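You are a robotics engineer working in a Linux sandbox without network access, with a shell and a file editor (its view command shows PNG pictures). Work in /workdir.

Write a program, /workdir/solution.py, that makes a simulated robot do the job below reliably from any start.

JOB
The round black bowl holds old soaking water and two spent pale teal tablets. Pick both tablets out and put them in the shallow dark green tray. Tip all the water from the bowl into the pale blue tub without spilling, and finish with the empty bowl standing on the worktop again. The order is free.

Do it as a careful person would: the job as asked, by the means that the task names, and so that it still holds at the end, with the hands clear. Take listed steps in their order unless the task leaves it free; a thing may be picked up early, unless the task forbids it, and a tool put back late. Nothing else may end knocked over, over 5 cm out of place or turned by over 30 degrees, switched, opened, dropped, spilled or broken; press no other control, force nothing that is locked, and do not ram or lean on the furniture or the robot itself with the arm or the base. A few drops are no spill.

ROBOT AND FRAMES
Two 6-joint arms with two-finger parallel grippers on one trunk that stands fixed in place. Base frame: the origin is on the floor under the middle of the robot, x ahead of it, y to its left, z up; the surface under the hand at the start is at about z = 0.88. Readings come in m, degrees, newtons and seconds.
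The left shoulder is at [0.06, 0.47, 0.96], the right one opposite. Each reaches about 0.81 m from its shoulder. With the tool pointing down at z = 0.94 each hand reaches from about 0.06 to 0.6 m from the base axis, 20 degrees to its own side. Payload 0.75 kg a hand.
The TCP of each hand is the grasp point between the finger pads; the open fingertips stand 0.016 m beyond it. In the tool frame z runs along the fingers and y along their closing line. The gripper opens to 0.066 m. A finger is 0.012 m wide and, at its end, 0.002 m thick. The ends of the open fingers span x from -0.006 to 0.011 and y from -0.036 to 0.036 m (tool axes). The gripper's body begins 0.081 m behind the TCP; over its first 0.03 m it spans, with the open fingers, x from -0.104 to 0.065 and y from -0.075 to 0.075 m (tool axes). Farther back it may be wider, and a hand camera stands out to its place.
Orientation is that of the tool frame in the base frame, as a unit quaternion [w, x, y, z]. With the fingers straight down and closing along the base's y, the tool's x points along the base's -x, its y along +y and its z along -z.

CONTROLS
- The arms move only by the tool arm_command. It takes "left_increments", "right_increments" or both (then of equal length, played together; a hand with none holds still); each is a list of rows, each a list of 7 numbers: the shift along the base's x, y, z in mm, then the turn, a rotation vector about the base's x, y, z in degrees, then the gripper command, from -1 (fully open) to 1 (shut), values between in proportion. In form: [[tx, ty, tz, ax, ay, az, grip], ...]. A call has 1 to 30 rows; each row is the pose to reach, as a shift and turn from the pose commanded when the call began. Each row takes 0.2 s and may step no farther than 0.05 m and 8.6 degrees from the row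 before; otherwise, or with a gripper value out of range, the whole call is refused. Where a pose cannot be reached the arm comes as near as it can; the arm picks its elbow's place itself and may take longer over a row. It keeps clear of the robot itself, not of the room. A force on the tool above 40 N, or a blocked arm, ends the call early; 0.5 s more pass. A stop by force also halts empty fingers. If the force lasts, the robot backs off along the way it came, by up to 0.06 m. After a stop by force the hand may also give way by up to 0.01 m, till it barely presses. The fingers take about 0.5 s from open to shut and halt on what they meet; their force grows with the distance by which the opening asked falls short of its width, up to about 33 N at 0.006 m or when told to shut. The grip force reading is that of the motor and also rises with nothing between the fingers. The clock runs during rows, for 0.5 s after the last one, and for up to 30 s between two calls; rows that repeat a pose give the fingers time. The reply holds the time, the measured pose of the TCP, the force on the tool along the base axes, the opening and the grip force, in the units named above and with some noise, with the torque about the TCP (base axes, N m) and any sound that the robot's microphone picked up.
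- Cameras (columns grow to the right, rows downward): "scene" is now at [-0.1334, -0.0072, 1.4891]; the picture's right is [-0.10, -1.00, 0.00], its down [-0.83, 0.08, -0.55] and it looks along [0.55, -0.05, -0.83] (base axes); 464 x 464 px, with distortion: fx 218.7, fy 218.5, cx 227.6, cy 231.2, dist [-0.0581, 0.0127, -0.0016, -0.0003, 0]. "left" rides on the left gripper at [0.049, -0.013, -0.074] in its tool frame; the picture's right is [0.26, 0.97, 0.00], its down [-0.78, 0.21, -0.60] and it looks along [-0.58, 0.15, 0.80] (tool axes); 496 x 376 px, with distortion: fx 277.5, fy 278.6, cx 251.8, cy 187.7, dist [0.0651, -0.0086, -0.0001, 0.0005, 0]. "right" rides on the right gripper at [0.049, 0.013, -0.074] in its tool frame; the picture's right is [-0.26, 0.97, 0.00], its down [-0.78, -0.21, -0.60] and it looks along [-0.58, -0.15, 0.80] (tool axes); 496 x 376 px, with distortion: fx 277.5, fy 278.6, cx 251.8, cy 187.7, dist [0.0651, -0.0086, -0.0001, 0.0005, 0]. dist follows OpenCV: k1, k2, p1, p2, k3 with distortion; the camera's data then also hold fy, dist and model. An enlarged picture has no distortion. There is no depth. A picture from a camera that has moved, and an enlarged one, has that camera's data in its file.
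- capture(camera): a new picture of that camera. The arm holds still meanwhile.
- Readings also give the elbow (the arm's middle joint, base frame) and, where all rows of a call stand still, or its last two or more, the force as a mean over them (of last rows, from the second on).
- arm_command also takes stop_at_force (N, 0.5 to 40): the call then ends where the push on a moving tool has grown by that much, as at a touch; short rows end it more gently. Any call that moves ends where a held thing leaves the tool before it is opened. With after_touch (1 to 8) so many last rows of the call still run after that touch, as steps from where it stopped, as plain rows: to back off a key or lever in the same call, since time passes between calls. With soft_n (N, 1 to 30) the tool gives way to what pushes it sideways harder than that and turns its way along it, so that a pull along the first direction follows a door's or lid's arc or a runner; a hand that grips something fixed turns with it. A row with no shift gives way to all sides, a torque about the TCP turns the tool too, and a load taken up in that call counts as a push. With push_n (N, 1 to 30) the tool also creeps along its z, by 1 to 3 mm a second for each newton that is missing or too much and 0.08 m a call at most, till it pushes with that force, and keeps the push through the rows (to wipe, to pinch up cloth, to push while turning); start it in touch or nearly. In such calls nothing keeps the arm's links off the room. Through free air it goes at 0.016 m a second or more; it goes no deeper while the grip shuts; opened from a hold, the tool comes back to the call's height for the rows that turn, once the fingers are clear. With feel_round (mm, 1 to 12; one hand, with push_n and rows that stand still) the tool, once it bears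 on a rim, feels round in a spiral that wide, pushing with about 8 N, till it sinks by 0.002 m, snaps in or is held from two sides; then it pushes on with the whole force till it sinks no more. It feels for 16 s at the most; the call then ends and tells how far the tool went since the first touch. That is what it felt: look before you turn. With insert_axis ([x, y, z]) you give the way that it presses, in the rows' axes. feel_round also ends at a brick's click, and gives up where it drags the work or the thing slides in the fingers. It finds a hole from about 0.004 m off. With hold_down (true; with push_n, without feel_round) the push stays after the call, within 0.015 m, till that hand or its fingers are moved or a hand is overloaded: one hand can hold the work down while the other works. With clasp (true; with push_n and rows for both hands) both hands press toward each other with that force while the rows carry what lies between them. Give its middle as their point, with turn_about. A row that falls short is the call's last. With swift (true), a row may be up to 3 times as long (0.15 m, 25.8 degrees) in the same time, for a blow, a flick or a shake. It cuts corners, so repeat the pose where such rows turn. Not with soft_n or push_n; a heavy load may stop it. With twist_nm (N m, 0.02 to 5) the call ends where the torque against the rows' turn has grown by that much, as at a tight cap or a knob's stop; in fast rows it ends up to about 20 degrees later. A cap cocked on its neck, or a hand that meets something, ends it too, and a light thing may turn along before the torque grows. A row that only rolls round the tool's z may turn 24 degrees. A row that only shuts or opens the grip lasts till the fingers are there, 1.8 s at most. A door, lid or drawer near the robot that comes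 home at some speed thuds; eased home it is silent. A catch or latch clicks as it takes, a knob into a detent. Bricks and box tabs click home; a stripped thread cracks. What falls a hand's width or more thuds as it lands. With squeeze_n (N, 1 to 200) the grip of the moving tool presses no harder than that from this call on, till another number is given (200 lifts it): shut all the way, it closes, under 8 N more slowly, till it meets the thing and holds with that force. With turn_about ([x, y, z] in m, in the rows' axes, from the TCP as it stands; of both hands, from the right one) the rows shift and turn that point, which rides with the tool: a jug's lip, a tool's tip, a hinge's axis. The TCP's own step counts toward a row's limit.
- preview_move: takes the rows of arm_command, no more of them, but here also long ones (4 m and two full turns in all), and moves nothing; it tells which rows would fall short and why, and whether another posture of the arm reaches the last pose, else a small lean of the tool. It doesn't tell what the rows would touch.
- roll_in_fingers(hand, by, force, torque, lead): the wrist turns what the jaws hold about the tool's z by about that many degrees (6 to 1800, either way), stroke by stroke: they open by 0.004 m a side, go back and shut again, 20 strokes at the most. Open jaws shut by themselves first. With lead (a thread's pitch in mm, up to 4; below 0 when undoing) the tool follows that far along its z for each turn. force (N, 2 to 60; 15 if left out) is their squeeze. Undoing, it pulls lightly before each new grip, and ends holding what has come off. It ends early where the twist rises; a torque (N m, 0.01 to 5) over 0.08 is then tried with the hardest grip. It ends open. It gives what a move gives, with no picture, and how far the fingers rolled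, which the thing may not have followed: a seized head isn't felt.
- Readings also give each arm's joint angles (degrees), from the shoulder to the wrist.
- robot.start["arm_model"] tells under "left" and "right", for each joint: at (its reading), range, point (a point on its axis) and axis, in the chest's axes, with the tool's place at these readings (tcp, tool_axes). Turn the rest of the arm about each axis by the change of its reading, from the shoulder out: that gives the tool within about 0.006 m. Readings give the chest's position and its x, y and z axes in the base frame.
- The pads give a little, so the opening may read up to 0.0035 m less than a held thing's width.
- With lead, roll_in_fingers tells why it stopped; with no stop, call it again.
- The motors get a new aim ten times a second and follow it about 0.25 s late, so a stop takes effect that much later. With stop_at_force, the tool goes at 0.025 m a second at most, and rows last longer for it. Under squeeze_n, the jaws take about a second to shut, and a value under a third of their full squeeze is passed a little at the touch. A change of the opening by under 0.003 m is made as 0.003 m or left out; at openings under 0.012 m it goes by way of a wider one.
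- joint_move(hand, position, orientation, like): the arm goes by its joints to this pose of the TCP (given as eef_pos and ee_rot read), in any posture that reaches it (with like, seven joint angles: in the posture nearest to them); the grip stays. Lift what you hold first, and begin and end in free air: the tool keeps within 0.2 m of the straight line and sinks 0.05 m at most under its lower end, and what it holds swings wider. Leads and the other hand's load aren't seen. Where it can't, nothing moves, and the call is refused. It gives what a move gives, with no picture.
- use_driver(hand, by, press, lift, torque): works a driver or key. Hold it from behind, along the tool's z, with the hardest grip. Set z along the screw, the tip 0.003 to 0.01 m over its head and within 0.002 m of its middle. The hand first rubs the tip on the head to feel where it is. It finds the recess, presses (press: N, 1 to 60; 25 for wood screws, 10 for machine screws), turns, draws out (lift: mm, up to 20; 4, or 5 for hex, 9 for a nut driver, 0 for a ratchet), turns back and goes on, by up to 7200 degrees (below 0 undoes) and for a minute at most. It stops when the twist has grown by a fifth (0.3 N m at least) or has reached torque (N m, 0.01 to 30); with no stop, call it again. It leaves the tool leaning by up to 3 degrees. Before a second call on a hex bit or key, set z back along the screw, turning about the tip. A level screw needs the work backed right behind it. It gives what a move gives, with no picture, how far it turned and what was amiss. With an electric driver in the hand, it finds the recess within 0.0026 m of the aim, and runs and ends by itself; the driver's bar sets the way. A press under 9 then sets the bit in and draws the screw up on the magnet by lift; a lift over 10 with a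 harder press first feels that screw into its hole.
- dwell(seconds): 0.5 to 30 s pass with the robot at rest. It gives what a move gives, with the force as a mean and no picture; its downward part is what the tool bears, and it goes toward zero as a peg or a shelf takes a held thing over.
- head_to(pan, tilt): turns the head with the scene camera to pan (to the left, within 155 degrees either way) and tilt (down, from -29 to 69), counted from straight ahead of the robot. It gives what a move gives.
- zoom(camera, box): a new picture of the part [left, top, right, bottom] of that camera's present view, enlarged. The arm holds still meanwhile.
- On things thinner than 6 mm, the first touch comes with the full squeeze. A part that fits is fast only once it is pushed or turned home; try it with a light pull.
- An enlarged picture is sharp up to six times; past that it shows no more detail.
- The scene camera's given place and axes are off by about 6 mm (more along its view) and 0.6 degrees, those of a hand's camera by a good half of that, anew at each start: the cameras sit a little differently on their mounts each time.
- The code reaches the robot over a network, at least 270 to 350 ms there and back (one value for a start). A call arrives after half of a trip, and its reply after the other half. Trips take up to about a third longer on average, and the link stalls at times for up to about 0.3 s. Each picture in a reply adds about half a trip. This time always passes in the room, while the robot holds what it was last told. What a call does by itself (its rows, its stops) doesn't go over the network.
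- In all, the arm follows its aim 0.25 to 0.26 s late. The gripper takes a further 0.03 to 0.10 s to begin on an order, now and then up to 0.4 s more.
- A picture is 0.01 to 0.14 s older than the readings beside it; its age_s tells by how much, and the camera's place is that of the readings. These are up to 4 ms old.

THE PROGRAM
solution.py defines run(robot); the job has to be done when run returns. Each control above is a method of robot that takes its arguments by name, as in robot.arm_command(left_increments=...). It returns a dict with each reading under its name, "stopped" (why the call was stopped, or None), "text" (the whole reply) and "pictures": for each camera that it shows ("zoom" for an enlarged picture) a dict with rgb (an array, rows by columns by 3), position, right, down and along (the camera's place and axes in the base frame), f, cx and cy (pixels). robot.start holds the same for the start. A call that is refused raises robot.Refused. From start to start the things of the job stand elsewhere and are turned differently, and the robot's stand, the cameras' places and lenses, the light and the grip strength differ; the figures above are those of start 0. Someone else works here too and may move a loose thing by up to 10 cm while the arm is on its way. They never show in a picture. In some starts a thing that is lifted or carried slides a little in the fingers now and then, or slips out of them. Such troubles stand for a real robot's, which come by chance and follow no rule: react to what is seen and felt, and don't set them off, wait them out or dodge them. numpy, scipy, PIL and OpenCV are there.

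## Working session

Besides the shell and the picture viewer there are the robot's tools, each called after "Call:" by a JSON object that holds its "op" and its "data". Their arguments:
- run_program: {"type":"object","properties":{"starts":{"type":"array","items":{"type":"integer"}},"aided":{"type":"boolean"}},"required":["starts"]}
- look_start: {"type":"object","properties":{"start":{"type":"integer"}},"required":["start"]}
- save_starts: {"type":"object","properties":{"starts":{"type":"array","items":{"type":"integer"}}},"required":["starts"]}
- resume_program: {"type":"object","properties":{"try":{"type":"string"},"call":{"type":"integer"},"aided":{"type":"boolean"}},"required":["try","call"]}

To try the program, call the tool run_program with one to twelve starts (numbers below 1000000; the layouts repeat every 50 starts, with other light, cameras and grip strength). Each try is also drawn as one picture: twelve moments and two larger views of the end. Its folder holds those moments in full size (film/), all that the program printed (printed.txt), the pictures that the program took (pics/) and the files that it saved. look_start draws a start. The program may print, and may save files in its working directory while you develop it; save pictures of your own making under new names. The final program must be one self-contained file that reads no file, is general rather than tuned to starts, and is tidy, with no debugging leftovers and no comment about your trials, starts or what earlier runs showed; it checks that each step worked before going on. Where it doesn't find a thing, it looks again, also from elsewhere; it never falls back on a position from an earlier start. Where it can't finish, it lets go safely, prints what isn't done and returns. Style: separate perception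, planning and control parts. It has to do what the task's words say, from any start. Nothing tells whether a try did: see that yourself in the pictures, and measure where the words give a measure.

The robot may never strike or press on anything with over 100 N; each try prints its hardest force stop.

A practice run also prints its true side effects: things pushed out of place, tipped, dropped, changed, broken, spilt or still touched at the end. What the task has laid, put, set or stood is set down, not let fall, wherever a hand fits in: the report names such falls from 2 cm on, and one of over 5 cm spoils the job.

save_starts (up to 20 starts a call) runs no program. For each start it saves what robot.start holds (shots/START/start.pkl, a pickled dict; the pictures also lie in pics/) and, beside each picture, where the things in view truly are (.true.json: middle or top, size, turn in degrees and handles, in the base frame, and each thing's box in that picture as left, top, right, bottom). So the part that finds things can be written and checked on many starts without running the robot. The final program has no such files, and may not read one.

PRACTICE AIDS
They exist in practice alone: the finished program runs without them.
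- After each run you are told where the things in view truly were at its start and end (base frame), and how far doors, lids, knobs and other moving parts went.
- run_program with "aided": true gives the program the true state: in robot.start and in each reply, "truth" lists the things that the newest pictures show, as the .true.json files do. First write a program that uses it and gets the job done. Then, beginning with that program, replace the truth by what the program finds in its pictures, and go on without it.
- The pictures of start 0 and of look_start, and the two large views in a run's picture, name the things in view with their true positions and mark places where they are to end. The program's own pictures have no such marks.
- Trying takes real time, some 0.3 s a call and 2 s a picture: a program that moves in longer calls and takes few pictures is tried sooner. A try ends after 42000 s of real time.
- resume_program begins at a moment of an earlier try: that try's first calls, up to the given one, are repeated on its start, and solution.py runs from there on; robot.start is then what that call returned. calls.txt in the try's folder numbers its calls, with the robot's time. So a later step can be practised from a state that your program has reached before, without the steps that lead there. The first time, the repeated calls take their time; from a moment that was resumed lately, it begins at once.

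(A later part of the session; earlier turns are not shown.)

```bash
cd /workdir/dev; sed -n 1,330p p3_control.py
```

```text
# ------------------------------------------------------------------------------------- control

HEAD_POSES = ((0, 47), (12, 42), (-12, 52))
PINCHES = [(side, lean) for side in (1, -1) for lean in range(-30, 31, 10)]
TABLET_SQUEEZE, FULL_SQUEEZE, FIRM_GRIP = 12, 200, 12
EMPTY_GAP = 0.0003
RIM_STEPS = (0.013, 0.0097, 0.0064, 0.0031, 0.0)    # the fingers shut on the rim by steps: a jerk makes water splash
SETTLING_TIME = 15      # seconds in which stirred water comes to rest
SURE = 0.85             # the support with which a fit is trusted on its own
NUDGE = 0.008           # a vessel that seems to have moved less than this stands where it stood
SLIDE = 0.014           # a bowl that has slid farther in the fingers is set down and gripped anew
MOST_SETBACKS = 10


class Arm:
    """One arm, driven in true poses: the error of its readings is learnt from the looks of its camera."""

    def __init__(self, robot, hand):
        self.robot, self.hand = robot, hand
        self.reach, self.calibration = Reach(hand), Calibration(hand)
        self.take(robot.start)
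        self.grip, self.parked = -1.0, False
        self.nominal = self.reading.inverse() @ View(robot.start["pictures"][hand]).pose
        self.mount, self.mount_support = self.nominal, 0.0

    def take(self, reply):
        self.reading, self.gap = read_pose(reply, self.hand), reply[self.hand + "_finger_gap"]
        self.upward_force, self.grip_force = reply[self.hand + "_force"][2], reply[self.hand + "_finger_force"]

    @property
    def pose(self):
        return self.calibration.true(self.reading)

    @property
    def tip(self):
        return self.pose.apply(TIP)

    @property
    def parts(self):
        forearm = self.reach.forearm(self.pose)[[0, -1], None] + np.stack(combinations(*[(-0.03, 0.03)] * 3), -1)
        return [self.pose.apply(HAND_BODY), self.pose.apply(both_fingers(self.gap, 0.07)), forearm.reshape(-1, 3)]

    def send(self, poses, **options):
        """Plays one row for each pose, counted from where the hand is."""
        start = self.reading
        rows = [[*(goal.position - start.position) * 1000, *turn_between(start.axes, goal.axes), self.grip]
                for goal in map(self.calibration.as_read, poses)]
        reply = self.robot.arm_command(**{self.hand + "_increments": rows}, **options)
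        self.take(reply)
        self.parked = False
        if reply["stopped"]:
            raise Trouble(f"the {self.hand} arm was stopped: {reply['stopped']}")

    def follow(self, waypoints, step=0.025, step_angle=5.0, batch=20):
        """Moves through waypoints in rows of at most step and step_angle, and aims anew after each batch of rows."""
        poses = [self.reach.pulled_in(pose) for start, end in zip([self.pose, *waypoints], waypoints)
                 for pose in glide(start, end, step, step_angle)]
        for first in range(0, len(poses), batch):
            rows = glide(self.pose, poses[first], 1.3 * step, 1.3 * step_angle) + poses[first + 1:first + batch]
            if len(rows) >= 30:
                raise Trouble(f"the {self.hand} arm does not follow its path")
            self.send(rows + rows[-1:])

    def go(self, goal, tolerance=0.006, **pace):
        """Moves to a goal, and corrects for the give of the joints."""
        goal = self.reach.pulled_in(goal)
        for _ in range(4):
            self.follow([goal], **pace)
            if np.linalg.norm(goal.position - self.pose.position) < tolerance:
                break

    def rise(self, level, way=UP):
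        """Draws back along a way until the fingertips are at a level."""
        if self.tip[2] < level - 0.006:
            self.go(self.pose.moved(way / way[2] * (level - self.tip[2])), step=0.012)

    def travel(self, goal):
        """Goes to a goal with the fingertips above all vessels."""
        level = RIM_LEVEL + 0.035
        self.rise(level)
        goal = goal.moved(max(level - goal.apply(TIP)[2], 0) * UP)
        self.follow(self.reach.route(self.pose, goal, 0.025), step=0.03, step_angle=5.5)

    def lower(self, goal, way=UP, beyond=0.0):
        """Steps down the line through a goal till it is beyond it or bears on something; tells the height left."""
        friction = None
        height = self.pose.position[2] - goal.position[2]
        for _ in range(int(height / 0.005 + beyond / 0.002) + 14):
            if height < 0.001 - beyond:
                break
            step = float(np.clip(0.4 * height, 0.003, 0.008))
            self.follow([goal.moved(way / way[2] * (height - step))])
            before, height = height, self.pose.position[2] - goal.position[2]
            if before - height > 0.35 * step:
                friction = max(friction or 5.0, self.upward_force)
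            elif self.upward_force > (friction + 2.5 if friction else 15.0):
                break
        return height

    def set_gap(self, gap, **options):
        self.grip = 1 - 2 * gap / FULL_GAP
        self.send([self.pose] * 4, **options)

    def shut_by_steps(self):
        """Shuts the fingers on the bowl's rim; tells whether they hold it firmly."""
        for gap in RIM_STEPS:
            with contextlib.suppress(Trouble):      # a rim that settles between the fingers may end the call
                self.set_gap(gap, squeeze_n=FULL_SQUEEZE)
        return self.grip_force > FIRM_GRIP and self.gap > EMPTY_GAP

    def open_by_steps(self):
        for gap in (*RIM_STEPS[2::-1], RIM_GAP):
            self.set_gap(gap)

    def wait(self, seconds):
        self.take(self.robot.dwell(seconds=seconds))

    def look(self, worktop):
        """A view from the hand camera. Where it shows enough of the worktop, it corrects the hand's pose."""
        view = View(self.robot.capture(camera=self.hand)["pictures"][self.hand])
        self.reading = view.pose @ self.nominal.inverse()
        view = view.seen_from(self.pose @ self.mount)
        located = worktop.locate(view)
        if located is not None:
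            view = located
            if self.gap > FULL_GAP - 0.001:
                mount, support = calibrate_mount(view, self.nominal, self.gap)
                if support > max(self.mount_support + 0.02, 0.4):
                    self.mount, self.mount_support = mount, support
            self.calibration.learn(self.reading, view.pose, self.mount)
            self.reach.shoulder = SHOULDERS[self.hand] + self.calibration.offsets[6:]
        in_the_way = [finger_points(self.gap, side, (0, 0.06)) for side in (-1, 1)]
        if self.grip == 1:
            in_the_way.append(SHAPES["tablet"] * [1.4, 1.4, 1] + TIP - TABLET_HEIGHT * UP)
        return view.balance(worktop.bare).blinded([self.pose.apply(body) for body in in_the_way])

    def park(self):
        if not self.parked:
            self.rise(RIM_LEVEL + 0.035)
            self.grip = -1.0
            self.travel(Pose(np.array([0.3, SHOULDERS[self.hand][1], 1.16]), DOWN))
            self.parked = True


class Head:
    """The scene camera."""

    def __init__(self, robot):
        self.robot, self.offset, self.bare, self.wide = robot, np.zeros(3), MIDDLE, None

    def corrected(self, picture):
        view = View(picture)
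        return view.seen_from(view.pose.moved(view.pose.axes @ self.offset)).balance(self.bare)

    def overview(self, pan, tilt):
        self.robot.head_to(pan=pan, tilt=tilt)
        self.wide = self.corrected(self.robot.capture(camera="scene")["pictures"]["scene"])
        return self.wide

    def close_up(self, point, spread):
        """An enlarged picture around a point; spread is half its width over its distance."""
        half = spread * self.wide.lens[0, 0]
        middle = np.clip(self.wide.project(point), half, np.array(self.wide.rgb.shape[1::-1]) - half)
        box = [int(value) for value in (*middle - half, *middle + half)]
        return self.corrected(self.robot.zoom(camera="scene", box=box)["pictures"]["zoom"])

    def work_area(self):
        return self.close_up(np.array([0.45, 0.02, WORKTOP]), 0.45)


class Job:
    """The steps of the job. After a setback it puts down what it holds, looks afresh and goes on."""

    def __init__(self, robot):
        self.robot, self.head = robot, Head(robot)
        self.arms = [Arm(robot, hand) for hand in HANDS]
        self.worktop = self.scene = None
        self.tiles, self.releases = [], []  # close-ups of the worktop; where things left a hand out of turn
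        self.carrier = self.hold = None     # the arm that carries something; its pose on the bowl if it is that
        self.tablets_placed = self.poured = self.bowl_stands = False
        self.setbacks = self.vain_searches = self.regrips = 0

    @property
    def left_to_do(self):
        steps = {"putting both tablets in the tray": self.tablets_placed, "emptying the bowl into the tub": self.poured,
                 "standing the empty bowl on the worktop": self.bowl_stands}
        return [step for step, done in steps.items() if not done]

    def do(self):
        unreadable_picture = (ValueError, IndexError, cv2.error)
        mishaps = (Trouble, self.robot.Refused, *unreadable_picture)
        while self.left_to_do and self.setbacks < MOST_SETBACKS:
            try:
                self.let_go()
                self.survey()
                self.move_tablets()
                if not self.poured:
                    self.empty_bowl()
                self.check_result()
            except mishaps as trouble:
                print("Setback:", trouble)
                self.setbacks += 1
        try:
            self.let_go()
        except mishaps as trouble:
            print("Could not clear the hands:", trouble)
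        print("Not done: " + "; ".join(self.left_to_do) if self.left_to_do else "Done.")

    # Looking

    def survey(self):
        """Finds the vessels and maps the worktop, with the hands parked."""
        vessels = dict.fromkeys(VESSELS)
        for pan, tilt in np.roll(HEAD_POSES, -(self.setbacks // 3), 0).tolist():
            wide = self.head.overview(pan, tilt)
            bowl = find_vessel(wide, "bowl")
            if bowl is not None:
                self.head.offset = self.head.offset + range_error(self.head.close_up(bowl.foot + 0.03 * UP, 0.15), bowl)
                view = self.head.work_area()
                vessels = {name: find_vessel(view, name) or find_vessel(wide, name) for name in VESSELS}
                if all(vessels.values()):
                    break
        else:
            raise Trouble("could not find the " + " or the ".join(name for name in VESSELS if not vessels[name]))
        self.tiles = [self.head.close_up(np.array([0.45, y, WORKTOP]), 0.27) for y in (0, 0.3, -0.3)]
        self.worktop = WorktopMap(self.tiles)
        self.head.bare = self.worktop.bare
        self.scene = Scene(vessels, self.worktop)

    def use(self, arm):
        """Readies an arm: the other one is parked, and its camera has seen its fingers over bare worktop."""
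        for other in self.arms:
            if other is not arm:
                other.park()
        spots = self.scene.free_spots(0.04)
        for x, share in ((0.38, 0.55), (0.42, 0.3), (0.36, 0.75)):
            if not arm.mount_support:
                wanted = [x, share * arm.reach.shoulder[1]]
                self.aim(arm, spots[np.linalg.norm(spots[:, :2] - wanted, axis=1).argmin()])
                arm.look(self.worktop)
        if not arm.mount_support:
            raise Trouble(f"the {arm.hand} camera does not make out the worktop")
        return arm

    @property
    def distance(self):
        """From how far a hand camera looks; it varies after setbacks."""
        return (0.2, 0.24, 0.18)[self.setbacks % 3]

    def aim(self, arm, target, near=None):
        """Points the camera of an open hand at a target."""
        pose = plan_look(arm.reach, arm.mount, target, self.distance, near).pose
        if pose is None:
            raise Trouble(f"the {arm.hand} camera cannot be brought near enough")
        arm.rise(RIM_LEVEL + 0.035)
        arm.grip = -1.0
        arm.travel(pose)

    def observe(self, arm, name):
        """Looks with a hand at a vessel, if one is named, and at the tablets; tells how far the vessel has moved."""
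        view, known = arm.look(self.worktop), self.scene.vessels.get(name)
        if known is not None:
            vessel = find_vessel(view, name, known)
            if vessel is not None and (vessel.support > SURE or known.distance(vessel.foot) < NUDGE):
                self.scene.update(vessel)
            elif not self.anything_moved() and has_left(view, known):
                raise Trouble(f"the {name} is not where it was")
        self.scene.note_tablets(name, self.tablets_seen(view, name))
        return 0.0 if known is None else known.distance(self.scene.vessels[name].foot)

    def tablets_seen(self, view, name, least_support=0.6):
        """The tablets that a view shows in a vessel or, with no name, on the worktop, where they need more support."""
        if name is None:
            view = view.blinded([vessel.points for vessel in self.scene.vessels.values()])
            found = find_tablets(view, ndimage.binary_dilation(self.scene.free, iterations=5) & NEAR, WORKTOP)
            found = [tablet for tablet in found if tablet.support > least_support]
        else:
            found = find_tablets(view, self.scene.vessels[name].outside_by(COARSE.at(WORKTOP)) < -0.01, WORKTOP + FLOOR)
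        return [tablet for tablet in found if self.scene.holder(tablet.foot) == name]

    def inspect(self, place):
        """Looks from above into the vessel at a place, or at the worktop there, with the hand that can do it best."""
        name = self.scene.holder(place)

        def target():
            return np.r_[place[:2], WORKTOP + 0.015] if name is None else self.scene.vessels[name].middle

        def fitness(arm):
            return (plan_look(arm.reach, arm.mount, target(), self.distance).score
                    - 20 * np.linalg.norm(target() - arm.reach.shoulder) - 10 * arm.parked)

        arm = max(self.arms, key=fitness)
        for _ in range(3 if np.isfinite(fitness(arm)) else 0):
            self.aim(self.use(arm), target())
            if self.observe(arm, name) < 0.03:
                break

    def anything_moved(self):
        """Follows the vessels with the scene camera, past the arms and what they carry."""
        parts = [part for arm in self.arms for part in arm.parts]
        if self.hold is not None:
            parts.append(self.carried_bowl.apply(SHAPES["bowl"]))
        view, moved = self.head.work_area().blinded(parts), False
        for name, known in list(self.scene.vessels.items()):
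            if name == "bowl" and self.hold is not None:
                continue
            vessel = find_vessel(view, name, known)
            if vessel is not None and vessel.support > SURE:
                moved |= self.scene.update(vessel) > NUDGE
            elif has_left(view, known) and (vessel is None or known.distance(vessel.foot) > NUDGE):
                raise Trouble(f"the {name} is not where it was")
        return moved

    # The tablets

    def likely_places(self):
        """Where tablets may lie, the likeliest first; last come spots that vessels hide from the scene camera."""
        vessels = self.scene.vessels
        yield from self.releases[-1:]
        yield vessels["bowl"].foot
        for tile in self.tiles:
            yield from (tablet.foot for tablet in self.tablets_seen(tile, None, 0.5))
        yield from (vessels[name].foot for name in BOX_SIZES)
        for vessel in list(vessels.values()):
            yield vessel.foot + 0.09 * unit((vessel.foot - self.worktop.eye) * [1, 1, 0])

    def find_all_tablets(self):
        self.scene.tablets = self.tablets_seen(self.head.close_up(self.scene.vessels["tray"].foot, 0.15), "tray")
```

```bash
cd /workdir/dev; sed -n 330,631p p3_control.py
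```

```text
        self.scene.tablets = self.tablets_seen(self.head.close_up(self.scene.vessels["tray"].foot, 0.15), "tray")
        for place in self.likely_places():
            if len(self.scene.tablets) >= 2:
                break
            self.inspect(place)

    def move_tablets(self):
        """Takes to the tray all tablets that can be found and reached."""
        self.find_all_tablets()
        if len(self.scene.tablets) < 2 and self.vain_searches < 3:
            self.vain_searches += 1
            raise Trouble("a tablet is nowhere to be seen")
        for _ in range(8):
            waiting = [tablet for tablet in self.scene.tablets if self.scene.holder(tablet.foot) != "tray"]
            options = [(arm, tablet, plan_pick(self.scene, arm.reach, tablet))
                       for arm in self.arms for tablet in waiting]
            options = [(arm, tablet, pick) for arm, tablet, pick in options if pick.pose is not None
                       and plan_place(self.scene, arm.reach, tray_spots(self.scene), pick.pose).pose is not None]
            if options:
                arm, tablet, pick = max(options, key=lambda option: option[2].score + 0.002 * (not option[0].parked))
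                if self.pick_tablet(self.use(arm), tablet, pick.pose):
                    self.place_tablet(arm)
            elif any(self.scene.vessels["bowl"].outside_by(tablet.foot) < 0.03 for tablet in waiting):
                self.bring_bowl_nearer("tray")
                self.inspect(self.scene.vessels["bowl"].foot)
            else:
                self.tablets_placed = len(self.scene.tablets_in("tray")) >= 2
                return
        raise Trouble("the tablets did not get into the tray")

    def sight_tablet(self, arm, tablet, slack):
        """The tablet as a hand sees it now, or None if it is no longer within slack of its place."""
        place = tablet.foot.copy()
        self.observe(arm, self.scene.holder(place))
        return next((tablet for tablet in self.scene.tablets if tablet.distance(place) < slack), None)

    def pick_tablet(self, arm, tablet, grasp):
        """Takes a tablet; False if it has moved so far that the grasp must be planned again."""
        self.aim(arm, tablet.foot + 0.025 * UP, grasp.axes)
        tablet = self.sight_tablet(arm, tablet, 0.012)
        grasp = tablet and plan_pick(self.scene, arm.reach, tablet, grasp.axes).pose
        if grasp is None:
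            return False
        arm.set_gap(TABLET_GAP)
        arm.follow([tips_at(grasp, RIM_LEVEL + 0.015)], step=0.012)
        aimed = tablet.foot.copy()
        tablet = self.sight_tablet(arm, tablet, 0.006)
        if tablet is None:
            return False
        grasp, way = grasp.moved(tablet.foot - aimed), -grasp.axes[:, 2]
        if arm.lower(grasp, way, beyond=0.002) > 0.004:
            arm.rise(RIM_LEVEL + 0.02, way)
            raise Trouble("the fingers did not get down to the tablet")
        arm.set_gap(0.0, squeeze_n=TABLET_SQUEEZE)
        if not 0.004 < arm.gap < 0.028:
            arm.set_gap(TABLET_GAP)
            arm.rise(RIM_LEVEL + 0.02, way)
            raise Trouble("the fingers missed the tablet")
        self.carrier = arm
        self.scene.tablets.remove(tablet)
        arm.rise(RIM_LEVEL + 0.01, way)
        return True

    def carry_tablet(self, spots, grasp):
        """Takes the held tablet low over the best of some spots; gives the pose in which to let it go."""
        arm = self.carrier
        place = plan_place(self.scene, arm.reach, spots, grasp).pose
        if place is None:
            raise Trouble("there is no place within reach for the tablet")
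        arm.follow(tablet_route(self.scene, arm.reach, arm.pose, place), step=0.012, batch=2)
        return place

    def place_tablet(self, arm):
        grasp = arm.pose
        for _ in range(4):
            place = self.carry_tablet(tray_spots(self.scene), grasp)
            moved = self.observe(arm, "tray")
            if moved < NUDGE and self.scene.tablet_clearance(place.apply(holding_points(0.01))) > 0:
                break
        else:
            raise Trouble("the tray does not stay in one place")
        before = len(self.scene.tablets_in("tray"))
        self.set_tablet_down(arm, place)
        self.aim(arm, self.scene.vessels["tray"].foot, place.axes)
        self.observe(arm, "tray")
        if len(self.scene.tablets_in("tray")) <= before:
            raise Trouble("the tablet does not show in the tray")

    def set_tablet_down(self, arm, place):
        if arm.gap < 0.004:
            raise Trouble("the tablet has left the fingers")
        if arm.lower(place) > 0.015:
            raise Trouble("something is in the way of the tablet")
        arm.set_gap(TABLET_GAP + 0.003)
        self.carrier = None

    # The bowl

    def plan_hold(self, purpose):
        """The arm, hold and bowl pose that suit taking the bowl to the pose that purpose(reach, hold) chooses."""
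        spot, options = self.scene.vessels["bowl"].foot[None], []
        for arm, (side, lean) in itertools.product(self.arms, PINCHES):
            hold = pinch(side, lean)
            goal = purpose(arm.reach, hold)
            if goal.pose is None:
                continue
            taking = plan_standing(self.scene, arm.reach, hold, spot, towards=bearing(goal.pose.axes[:, 0]))
            margin = -np.inf if taking.pose is None else carrying_margin(arm.reach, hold, taking.pose, goal.pose)
            if margin > -0.004:
                score = taking.score + goal.score + min(margin, 0.01) - 0.0003 * abs(lean)
                options.append((score, arm, hold, taking.pose))
        return max(options, key=lambda option: option[0], default=[None])[1:]

    def take_bowl(self, purpose):
        """Takes hold of the bowl; gives the pose in which it stands, or None if no hold suits the purpose."""
        for _ in range(4):
            plan = self.plan_hold(purpose)
            if not plan:
                return None
            arm, hold, bowl = plan
            self.aim(self.use(arm), bowl.position + 0.03 * UP, (bowl @ hold).axes)
            moved = self.observe(arm, "bowl")
            bowl = plan_standing(self.scene, arm.reach, hold, self.scene.vessels["bowl"].foot[None],
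                                 towards=bearing(bowl.axes[:, 0]), turns=np.arange(-20, 21, 5)).pose
            if moved < 0.03 and bowl is not None:
                arm.set_gap(RIM_GAP)
                arm.travel(bowl @ hold)
                arm.follow([(bowl @ hold).moved((PINCH_DEPTH + 0.02) * UP)], step=0.012)
                arm.look(self.worktop)
                if not self.anything_moved():
                    break
        else:
            raise Trouble("the bowl does not stay in one place")
        self.pinch_rim(arm, hold, bowl)
        arm.wait(SETTLING_TIME)
        return bowl

    def pinch_rim(self, arm, hold, bowl):
        """Lowers the fingers over the rim and shuts them; where they get no firm hold, they try a little higher."""
        if arm.lower(bowl @ hold) > 0.006:
            raise Trouble("the fingers did not get over the bowl's rim")
        for _ in range(3):
            if arm.shut_by_steps():
                self.carrier, self.hold = arm, hold
                return
            arm.open_by_steps()
            hold = hold.moved(0.003 * UP)
            arm.go(bowl @ hold, tolerance=0.003)
        raise Trouble("the fingers did not get a firm hold of the bowl")

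    @property
    def carried_bowl(self):
        return self.carrier.pose @ self.hold.inverse()

    def check_hold(self):
        if self.carrier.gap < EMPTY_GAP:
            raise Trouble("the bowl is not in the fingers")

    def check_seat(self):
        """Looks whether the upright bowl has slid down in the fingers: it then seems nearer to the scene camera."""
        self.check_hold()
        expected = Thing("bowl", self.carried_bowl.position)
        seen = find_vessel(self.head.work_area().blinded(self.carrier.parts), "bowl", expected)
        slide = 0.0 if seen is None else expected.distance(self.worktop.eye) - seen.distance(self.worktop.eye)
        if slide > SLIDE and self.regrips < 3:
            self.hold = self.hold.moved(min(slide, PINCH_DEPTH) * UP)
            self.regrips += 1
            raise Trouble("the bowl has slid in the fingers")

    def right_bowl(self):
        """Brings the carried bowl upright if it is tipped; gives its bearing."""
        if self.carried_bowl.axes[2, 2] < 0.985:
            self.carrier.follow(righting_route(self.carrier.reach, self.hold, self.carried_bowl), step=0.015, batch=6)
        return bearing(self.carried_bowl.axes[:, 0])

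    def carry_bowl(self, bowl, check):
        """Lifts the upright bowl to carrying height and takes it over a pose, with a check after each of the two."""
        route = bowl_route(self.carrier.reach, self.hold, self.carried_bowl, bowl)
        self.carrier.go(route[0], step=0.012)
        check()
        self.carrier.follow(route, step=0.018, batch=4)
        check()

    def free_stand(self, reach, hold, wanted, slack=0.0, towards=0.0):
        """A free place for the bowl within slack of a wanted point, or else as near to it as can be."""
        spots = self.scene.free_spots(BOWL_RADIUS + 0.014, ["bowl"])[::5]
        cost = (np.maximum(np.linalg.norm((spots - wanted)[:, :2], axis=1) - slack, 0)
                + 0.1 * self.scene.vessels["bowl"].distance(spots))
        nearest = np.argsort(cost)[:300]
        return plan_standing(self.scene, reach, hold, spots[nearest], cost[nearest], towards, np.arange(-180, 180, 30))

    def stand_bowl(self, bowl=None, wanted=None, slack=0.0):
        """Sets the carried bowl down in a given pose or, without one or if it is taken, on a free place."""
        arm = self.carrier
        wanted = self.scene.vessels["bowl"].foot if wanted is None else wanted
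        for early in (0.022, PINCH_DEPTH, PINCH_DEPTH):     # an early touch in two places means that the bowl has slid
            towards = self.right_bowl()
            bowl = bowl or self.free_stand(arm.reach, self.hold, wanted, slack, towards).pose
            if bowl is None:
                break
            self.carry_bowl(bowl, self.check_hold)
            with contextlib.suppress(Trouble):      # a vessel that is out of sight must not keep the bowl in the air
                self.anything_moved()
            if all(self.scene.vessels[name].outside_by(bowl.position) > BOWL_RADIUS + 0.004 for name in BOX_SIZES):
                arm.follow([(bowl @ self.hold).moved(0.045 * UP)], step=0.01)
                if -0.045 < arm.lower(bowl @ self.hold, beyond=0.05) < early:
                    arm.open_by_steps()
                    self.carrier = self.hold = None
                    self.scene.update(Thing("bowl", bowl.position))
                    arm.rise(RIM_LEVEL + 0.035)
                    return
                self.scene.free &= Thing("bowl", bowl.position).outside_by(COARSE.xy) > 0
            bowl = None
        raise Trouble("there is no free place for the bowl")

    def bring_bowl_nearer(self, name):
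        """Moves the bowl well within reach of the arm that serves a vessel best."""
        wanted = min(SHOULDERS.values(), key=self.scene.vessels[name].distance)
        slack = 0.45 if name == "tray" else 0.6
        if self.take_bowl(lambda reach, hold: self.free_stand(reach, hold, wanted, slack)) is None:
            raise Trouble("the bowl is out of reach")
        arm = self.carrier
        self.stand_bowl(wanted=wanted, slack=slack)
        arm.park()
        self.anything_moved()

    def empty_bowl(self):
        def start_of_pour(reach, hold):
            pour = plan_pour(self.scene, reach, hold)
            return Choice(pour.pose and pour.pose[0], pour.score)

        for _ in range(3):
            stand = self.take_bowl(start_of_pour)
            if stand is not None:
                break
            self.bring_bowl_nearer("tub")
        else:
            raise Trouble("no hand can take the bowl to the tub")
        self.pour(self.carrier)
        self.stand_bowl(stand)

    def pour(self, arm):
        """Tips the bowl a little, checks the tub once more, and then tips it past level in a smooth sweep."""
        for _ in range(4):
            bowls = plan_pour(self.scene, arm.reach, self.hold, self.right_bowl()).pose
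            if bowls is None or carrying_margin(arm.reach, self.hold, self.carried_bowl, bowls[0]) < -0.01:
                raise Trouble("the tub is out of reach")
            tools = bowls @ self.hold
            self.carry_bowl(bowls[0], self.check_seat)
            arm.follow(tools[:READY + 1], step=0.01, step_angle=3.1, batch=3)
            arm.look(self.worktop)
            arm.go(tools[READY], step=0.01)
            if not self.anything_moved():
                arm.go(tools[READY + 1], tolerance=0.004, step=0.005)
                if not self.anything_moved():
                    break
        else:
            raise Trouble("the tub does not stay in one place")
        arm.follow(tools[READY + 2:READY + 5], step_angle=3.5, batch=1)
        self.check_hold()
        arm.follow(tools[READY + 6::2], step_angle=6.5, batch=7)
        arm.wait(3)
        self.poured = True

    # The end

    def check_result(self):
        """Looks at everything afresh, with the hands parked."""
        for arm in self.arms:
            arm.park()
        self.anything_moved()
        view = self.head.close_up(self.scene.vessels["bowl"].foot + 0.03 * UP, 0.15)
        bowl = find_vessel(view, "bowl", self.scene.vessels["bowl"])
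        if bowl is None:
            raise Trouble("the bowl does not stand where it was set down")
        self.find_all_tablets()
        self.tablets_placed = len(self.scene.tablets_in("tray")) >= 2
        self.poured = self.bowl_stands = not holds_water(view, bowl)
        if self.left_to_do:
            raise Trouble("the last look does not bear out " + self.left_to_do[0])

    def let_go(self):
        """Sets down whatever is carried, and parks both hands."""
        arm = self.carrier
        if arm and self.hold is not None and arm.gap >= EMPTY_GAP:
            self.stand_bowl()
        elif arm and self.hold is None and arm.gap > 0.004:
            spots = self.scene.free_spots(0.05)[::20]
            cost = (np.linalg.norm(spots[:, :2] - [0.36, 0.55 * arm.reach.shoulder[1]], axis=1)
                    + (self.scene.vessels["tray"].distance(spots) < 0.2))
            self.set_tablet_down(arm, self.carry_tablet(spots[np.argsort(cost)[:60]], arm.pose))
        elif arm:
            arm.set_gap(RIM_GAP)
        if arm:
            self.releases.append(arm.tip)
        self.carrier = self.hold = None
        for arm in self.arms:
            arm.park()


def run(robot):
    Job(robot).do()
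```

```bash
cd /workdir/dev; cat t69.py; cat t47.py; cat load.py; cat ed.py; cat mk.sh; cat ../runs/037_start22/printed.txt; nproc
```

```text
from load import *
def scene_of(tag,first):
    d=sorted(glob.glob(f'/workdir/runs/*{tag}'))[-1]; z=sorted(int(os.path.basename(f)[:3]) for f in glob.glob(d+'/pics/*zoom.png'))[first:first+5]
    v=View(fpic(tag,z[1])).balance(MIDDLE); V={n:find_vessel(v,n) for n in VESSELS}
    return Scene(V,WorktopMap([View(fpic(tag,n)).balance(MIDDLE) for n in z[2:]]))
if __name__=='__main__':
    S=scene_of('037_start22',0); print({n:(v.foot.round(3),round(v.yaw)) for n,v in S.vessels.items()}); b=S.vessels['bowl']
    S.tablets=[Thing('tablet',b.foot+UP*FLOOR+k*.016*heading(-93.)) for k in (1,-1)]
    for t in S.tablets:
        for h in HANDS:
            R=Reach(h); g=plan_pick(S,R,t); p=g.pose and plan_place(S,R,tray_spots(S),g.pose)
            print(t.foot.round(3),h,'pick %.4f'%g.score,g.pose and '%.0f m%.3f'%(lean_of(g.pose),R.margin(g.pose)),'place',p and ('%.4f'%p.score,p.pose and '%.0f m%.3f'%(lean_of(p.pose),R.margin(p.pose))))
from load import *
for f in DS:
    L=pickle.load(open(f'../runs/005_start{f}/log.pkl','rb')); T={t['name']:t for t in L['truth']}
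    o=[]; v=View(L['all']).balance(MIDDLE); V={n:find_vessel(v,n) for n in VESSELS}
    M=WorktopMap([View(p).balance(MIDDLE) for p in L['tiles']]); S=Scene(V,M); b=V['bowl']
    S.tablets=[Thing('tablet',b.foot+UP*FLOOR+k*.016*heading(T['tint bowl']['yaw'])) for k in (1,-1)]
    t0=time.time()
    for t in S.tablets:
        best=None
        for h in HANDS:
            R=Reach(h); g=plan_pick(S,R,t)
            if g.pose is None: continue
            p=plan_place(S,R,tray_spots(S),g.pose)
            if p.pose is not None and (best is None or g.score>best[0].score): best=g,p,R,h
        if best is None: o.append('NO PICK'); continue
        g,p,R,h=best; r=tablet_route(S,R,tips_at(g.pose,RIM_LEVEL+.01),p.pose); tips=r.apply(TIP[None])[:,0]; ov=V['tray'].outside_by(tips)<0
        o.append('%s %.1f l%.0f>%.0f n%d m%.0f over tray %s'%(h[0],g.score*1000,lean_of(g.pose),lean_of(p.pose),len(tips),R.margin(r).min()*1000,((tips[ov,2][[0,ov.sum()//2,-1]]-WORKTOP)*1000).round().astype(int)))
    t1=time.time(); S.tablets=[]
    class A: 
        def __init__(s,h): s.reach=Reach(h); s.hand=h
    def sp(r,h):
        p=plan_pour(S,r,h); return Choice(p.pose and p.pose[0],p.score)
    J=Job.__new__(Job); J.scene=S; J.arms=[A(h) for h in HANDS]; plan=J.plan_hold(sp)
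    if plan:
        a,h,b=plan; P=plan_pour(S,a.reach,h,bearing(b.axes[:,0])).pose; lips=P.apply(ring(BOWL_RADIUS,BOWL_HEIGHT))[...,2].min(-1)
        r=bowl_route(a.reach,h,b,P[0]); rr=righting_route(a.reach,h,P[-1]); back=bowl_route(a.reach,h,rr[-1]@h.inverse(),b)
        o.append('%s lean %.0f rel%.0f lip %.0f route n%d m%.0f right m%.0f back n%d m%.0f'%(a.hand,lean_of(h),(bearing(P.axes[-1][:,2])-V['tub'].yaw+90)%180-90,(lips[FLOWING].mean()-.885)*1000,len(r.position),a.reach.margin(r).min()*1000,a.reach.margin(rr).min()*1000,len(back.position),a.reach.margin(back).min()*1000))
        T=P@h; e=a.reach.elbow(a.reach.span(T)); el=np.arctan2(e[:,2],(e*unit(a.reach.span(T)*[1,1,0])).sum(-1))*np.linalg.norm((T.position-a.reach.shoulder)[:,:2],axis=1).mean()*1000; o.append('sh %s'%(el[[10,11,14,17,20,23,26,30,34]]-el[11]).round().astype(int))
    print(f,*o,'%.1f %.1f'%(t1-t0,time.time()-t1),sep=' | ')
import sys,time,pickle,glob,json,os
from mont import mont
for f in ['p0_head.py','p1_perception.py','p2_planning.py','p3_control.py']:
    if os.path.exists('/workdir/dev/'+f): exec(compile(open('/workdir/dev/'+f).read(),f,'exec'))
np.set_printoptions(suppress=True,linewidth=200,precision=4)
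NAMES={'bowl':'tint bowl','tray':'spent battery tray','tub':'detergent tablet tub'}
def gam(i,g=0.7): return (255*(i/255.)**g).astype('uint8')
def show(view,bodies,g=.7):
    im=np.ascontiguousarray(gam(view.rgb[...,::-1],g))
    for b in bodies: cv2.polylines(im,[cv2.convexHull(np.rint(view.project(b)*16).astype(np.int32))],True,(0,0,255),1,cv2.LINE_AA,4)
    return im

DS=['1','4','6','9','15','18','53','58','61','64']
def run_log(tag): return pickle.load(open(sorted(glob.glob(f'/workdir/runs/*{tag}/log.pkl'))[-1],'rb'))
def pic(L,i): return list(L['log'][i-1][2]['pictures'].values())[0]
def fpic(tag,n):
    f=glob.glob(sorted(glob.glob(f'/workdir/runs/*{tag}'))[-1]+f'/pics/{n:03d}_*.png')[0]
    return dict(json.load(open(f[:-4]+'.json')),rgb=cv2.imread(f)[...,::-1].copy())
def sub(f,a,b):
    s=open(f).read(); assert s.count(a)==1,(f,a,s.count(a)); open(f,'w').write(s.replace(a,b))
def cut(f,a,b,new=''):
    s=open(f).read(); assert s.count(a)==1,(f,a); i=s.index(a); j=s.index(b,i+1); open(f,'w').write(s[:i]+new+s[j:])
H,P,Q,C='p0_head.py','p1_perception.py','p2_planning.py','p3_control.py'
#!/bin/bash
cd /workdir/dev; cat p0_head.py p1_perception.py p2_planning.py p3_control.py "$@" > ../solution.py
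Setback: there is no place within reach for the tablet
Setback: the last look does not bear out putting both tablets in the tray
Setback: the last look does not bear out putting both tablets in the tray
Setback: the last look does not bear out putting both tablets in the tray
Setback: the last look does not bear out putting both tablets in the tray
Setback: the last look does not bear out putting both tablets in the tray
Setback: the last look does not bear out putting both tablets in the tray
Setback: the last look does not bear out putting both tablets in the tray
Setback: the last look does not bear out putting both tablets in the tray
Setback: the last look does not bear out putting both tablets in the tray
Not done: putting both tablets in the tray
2
```

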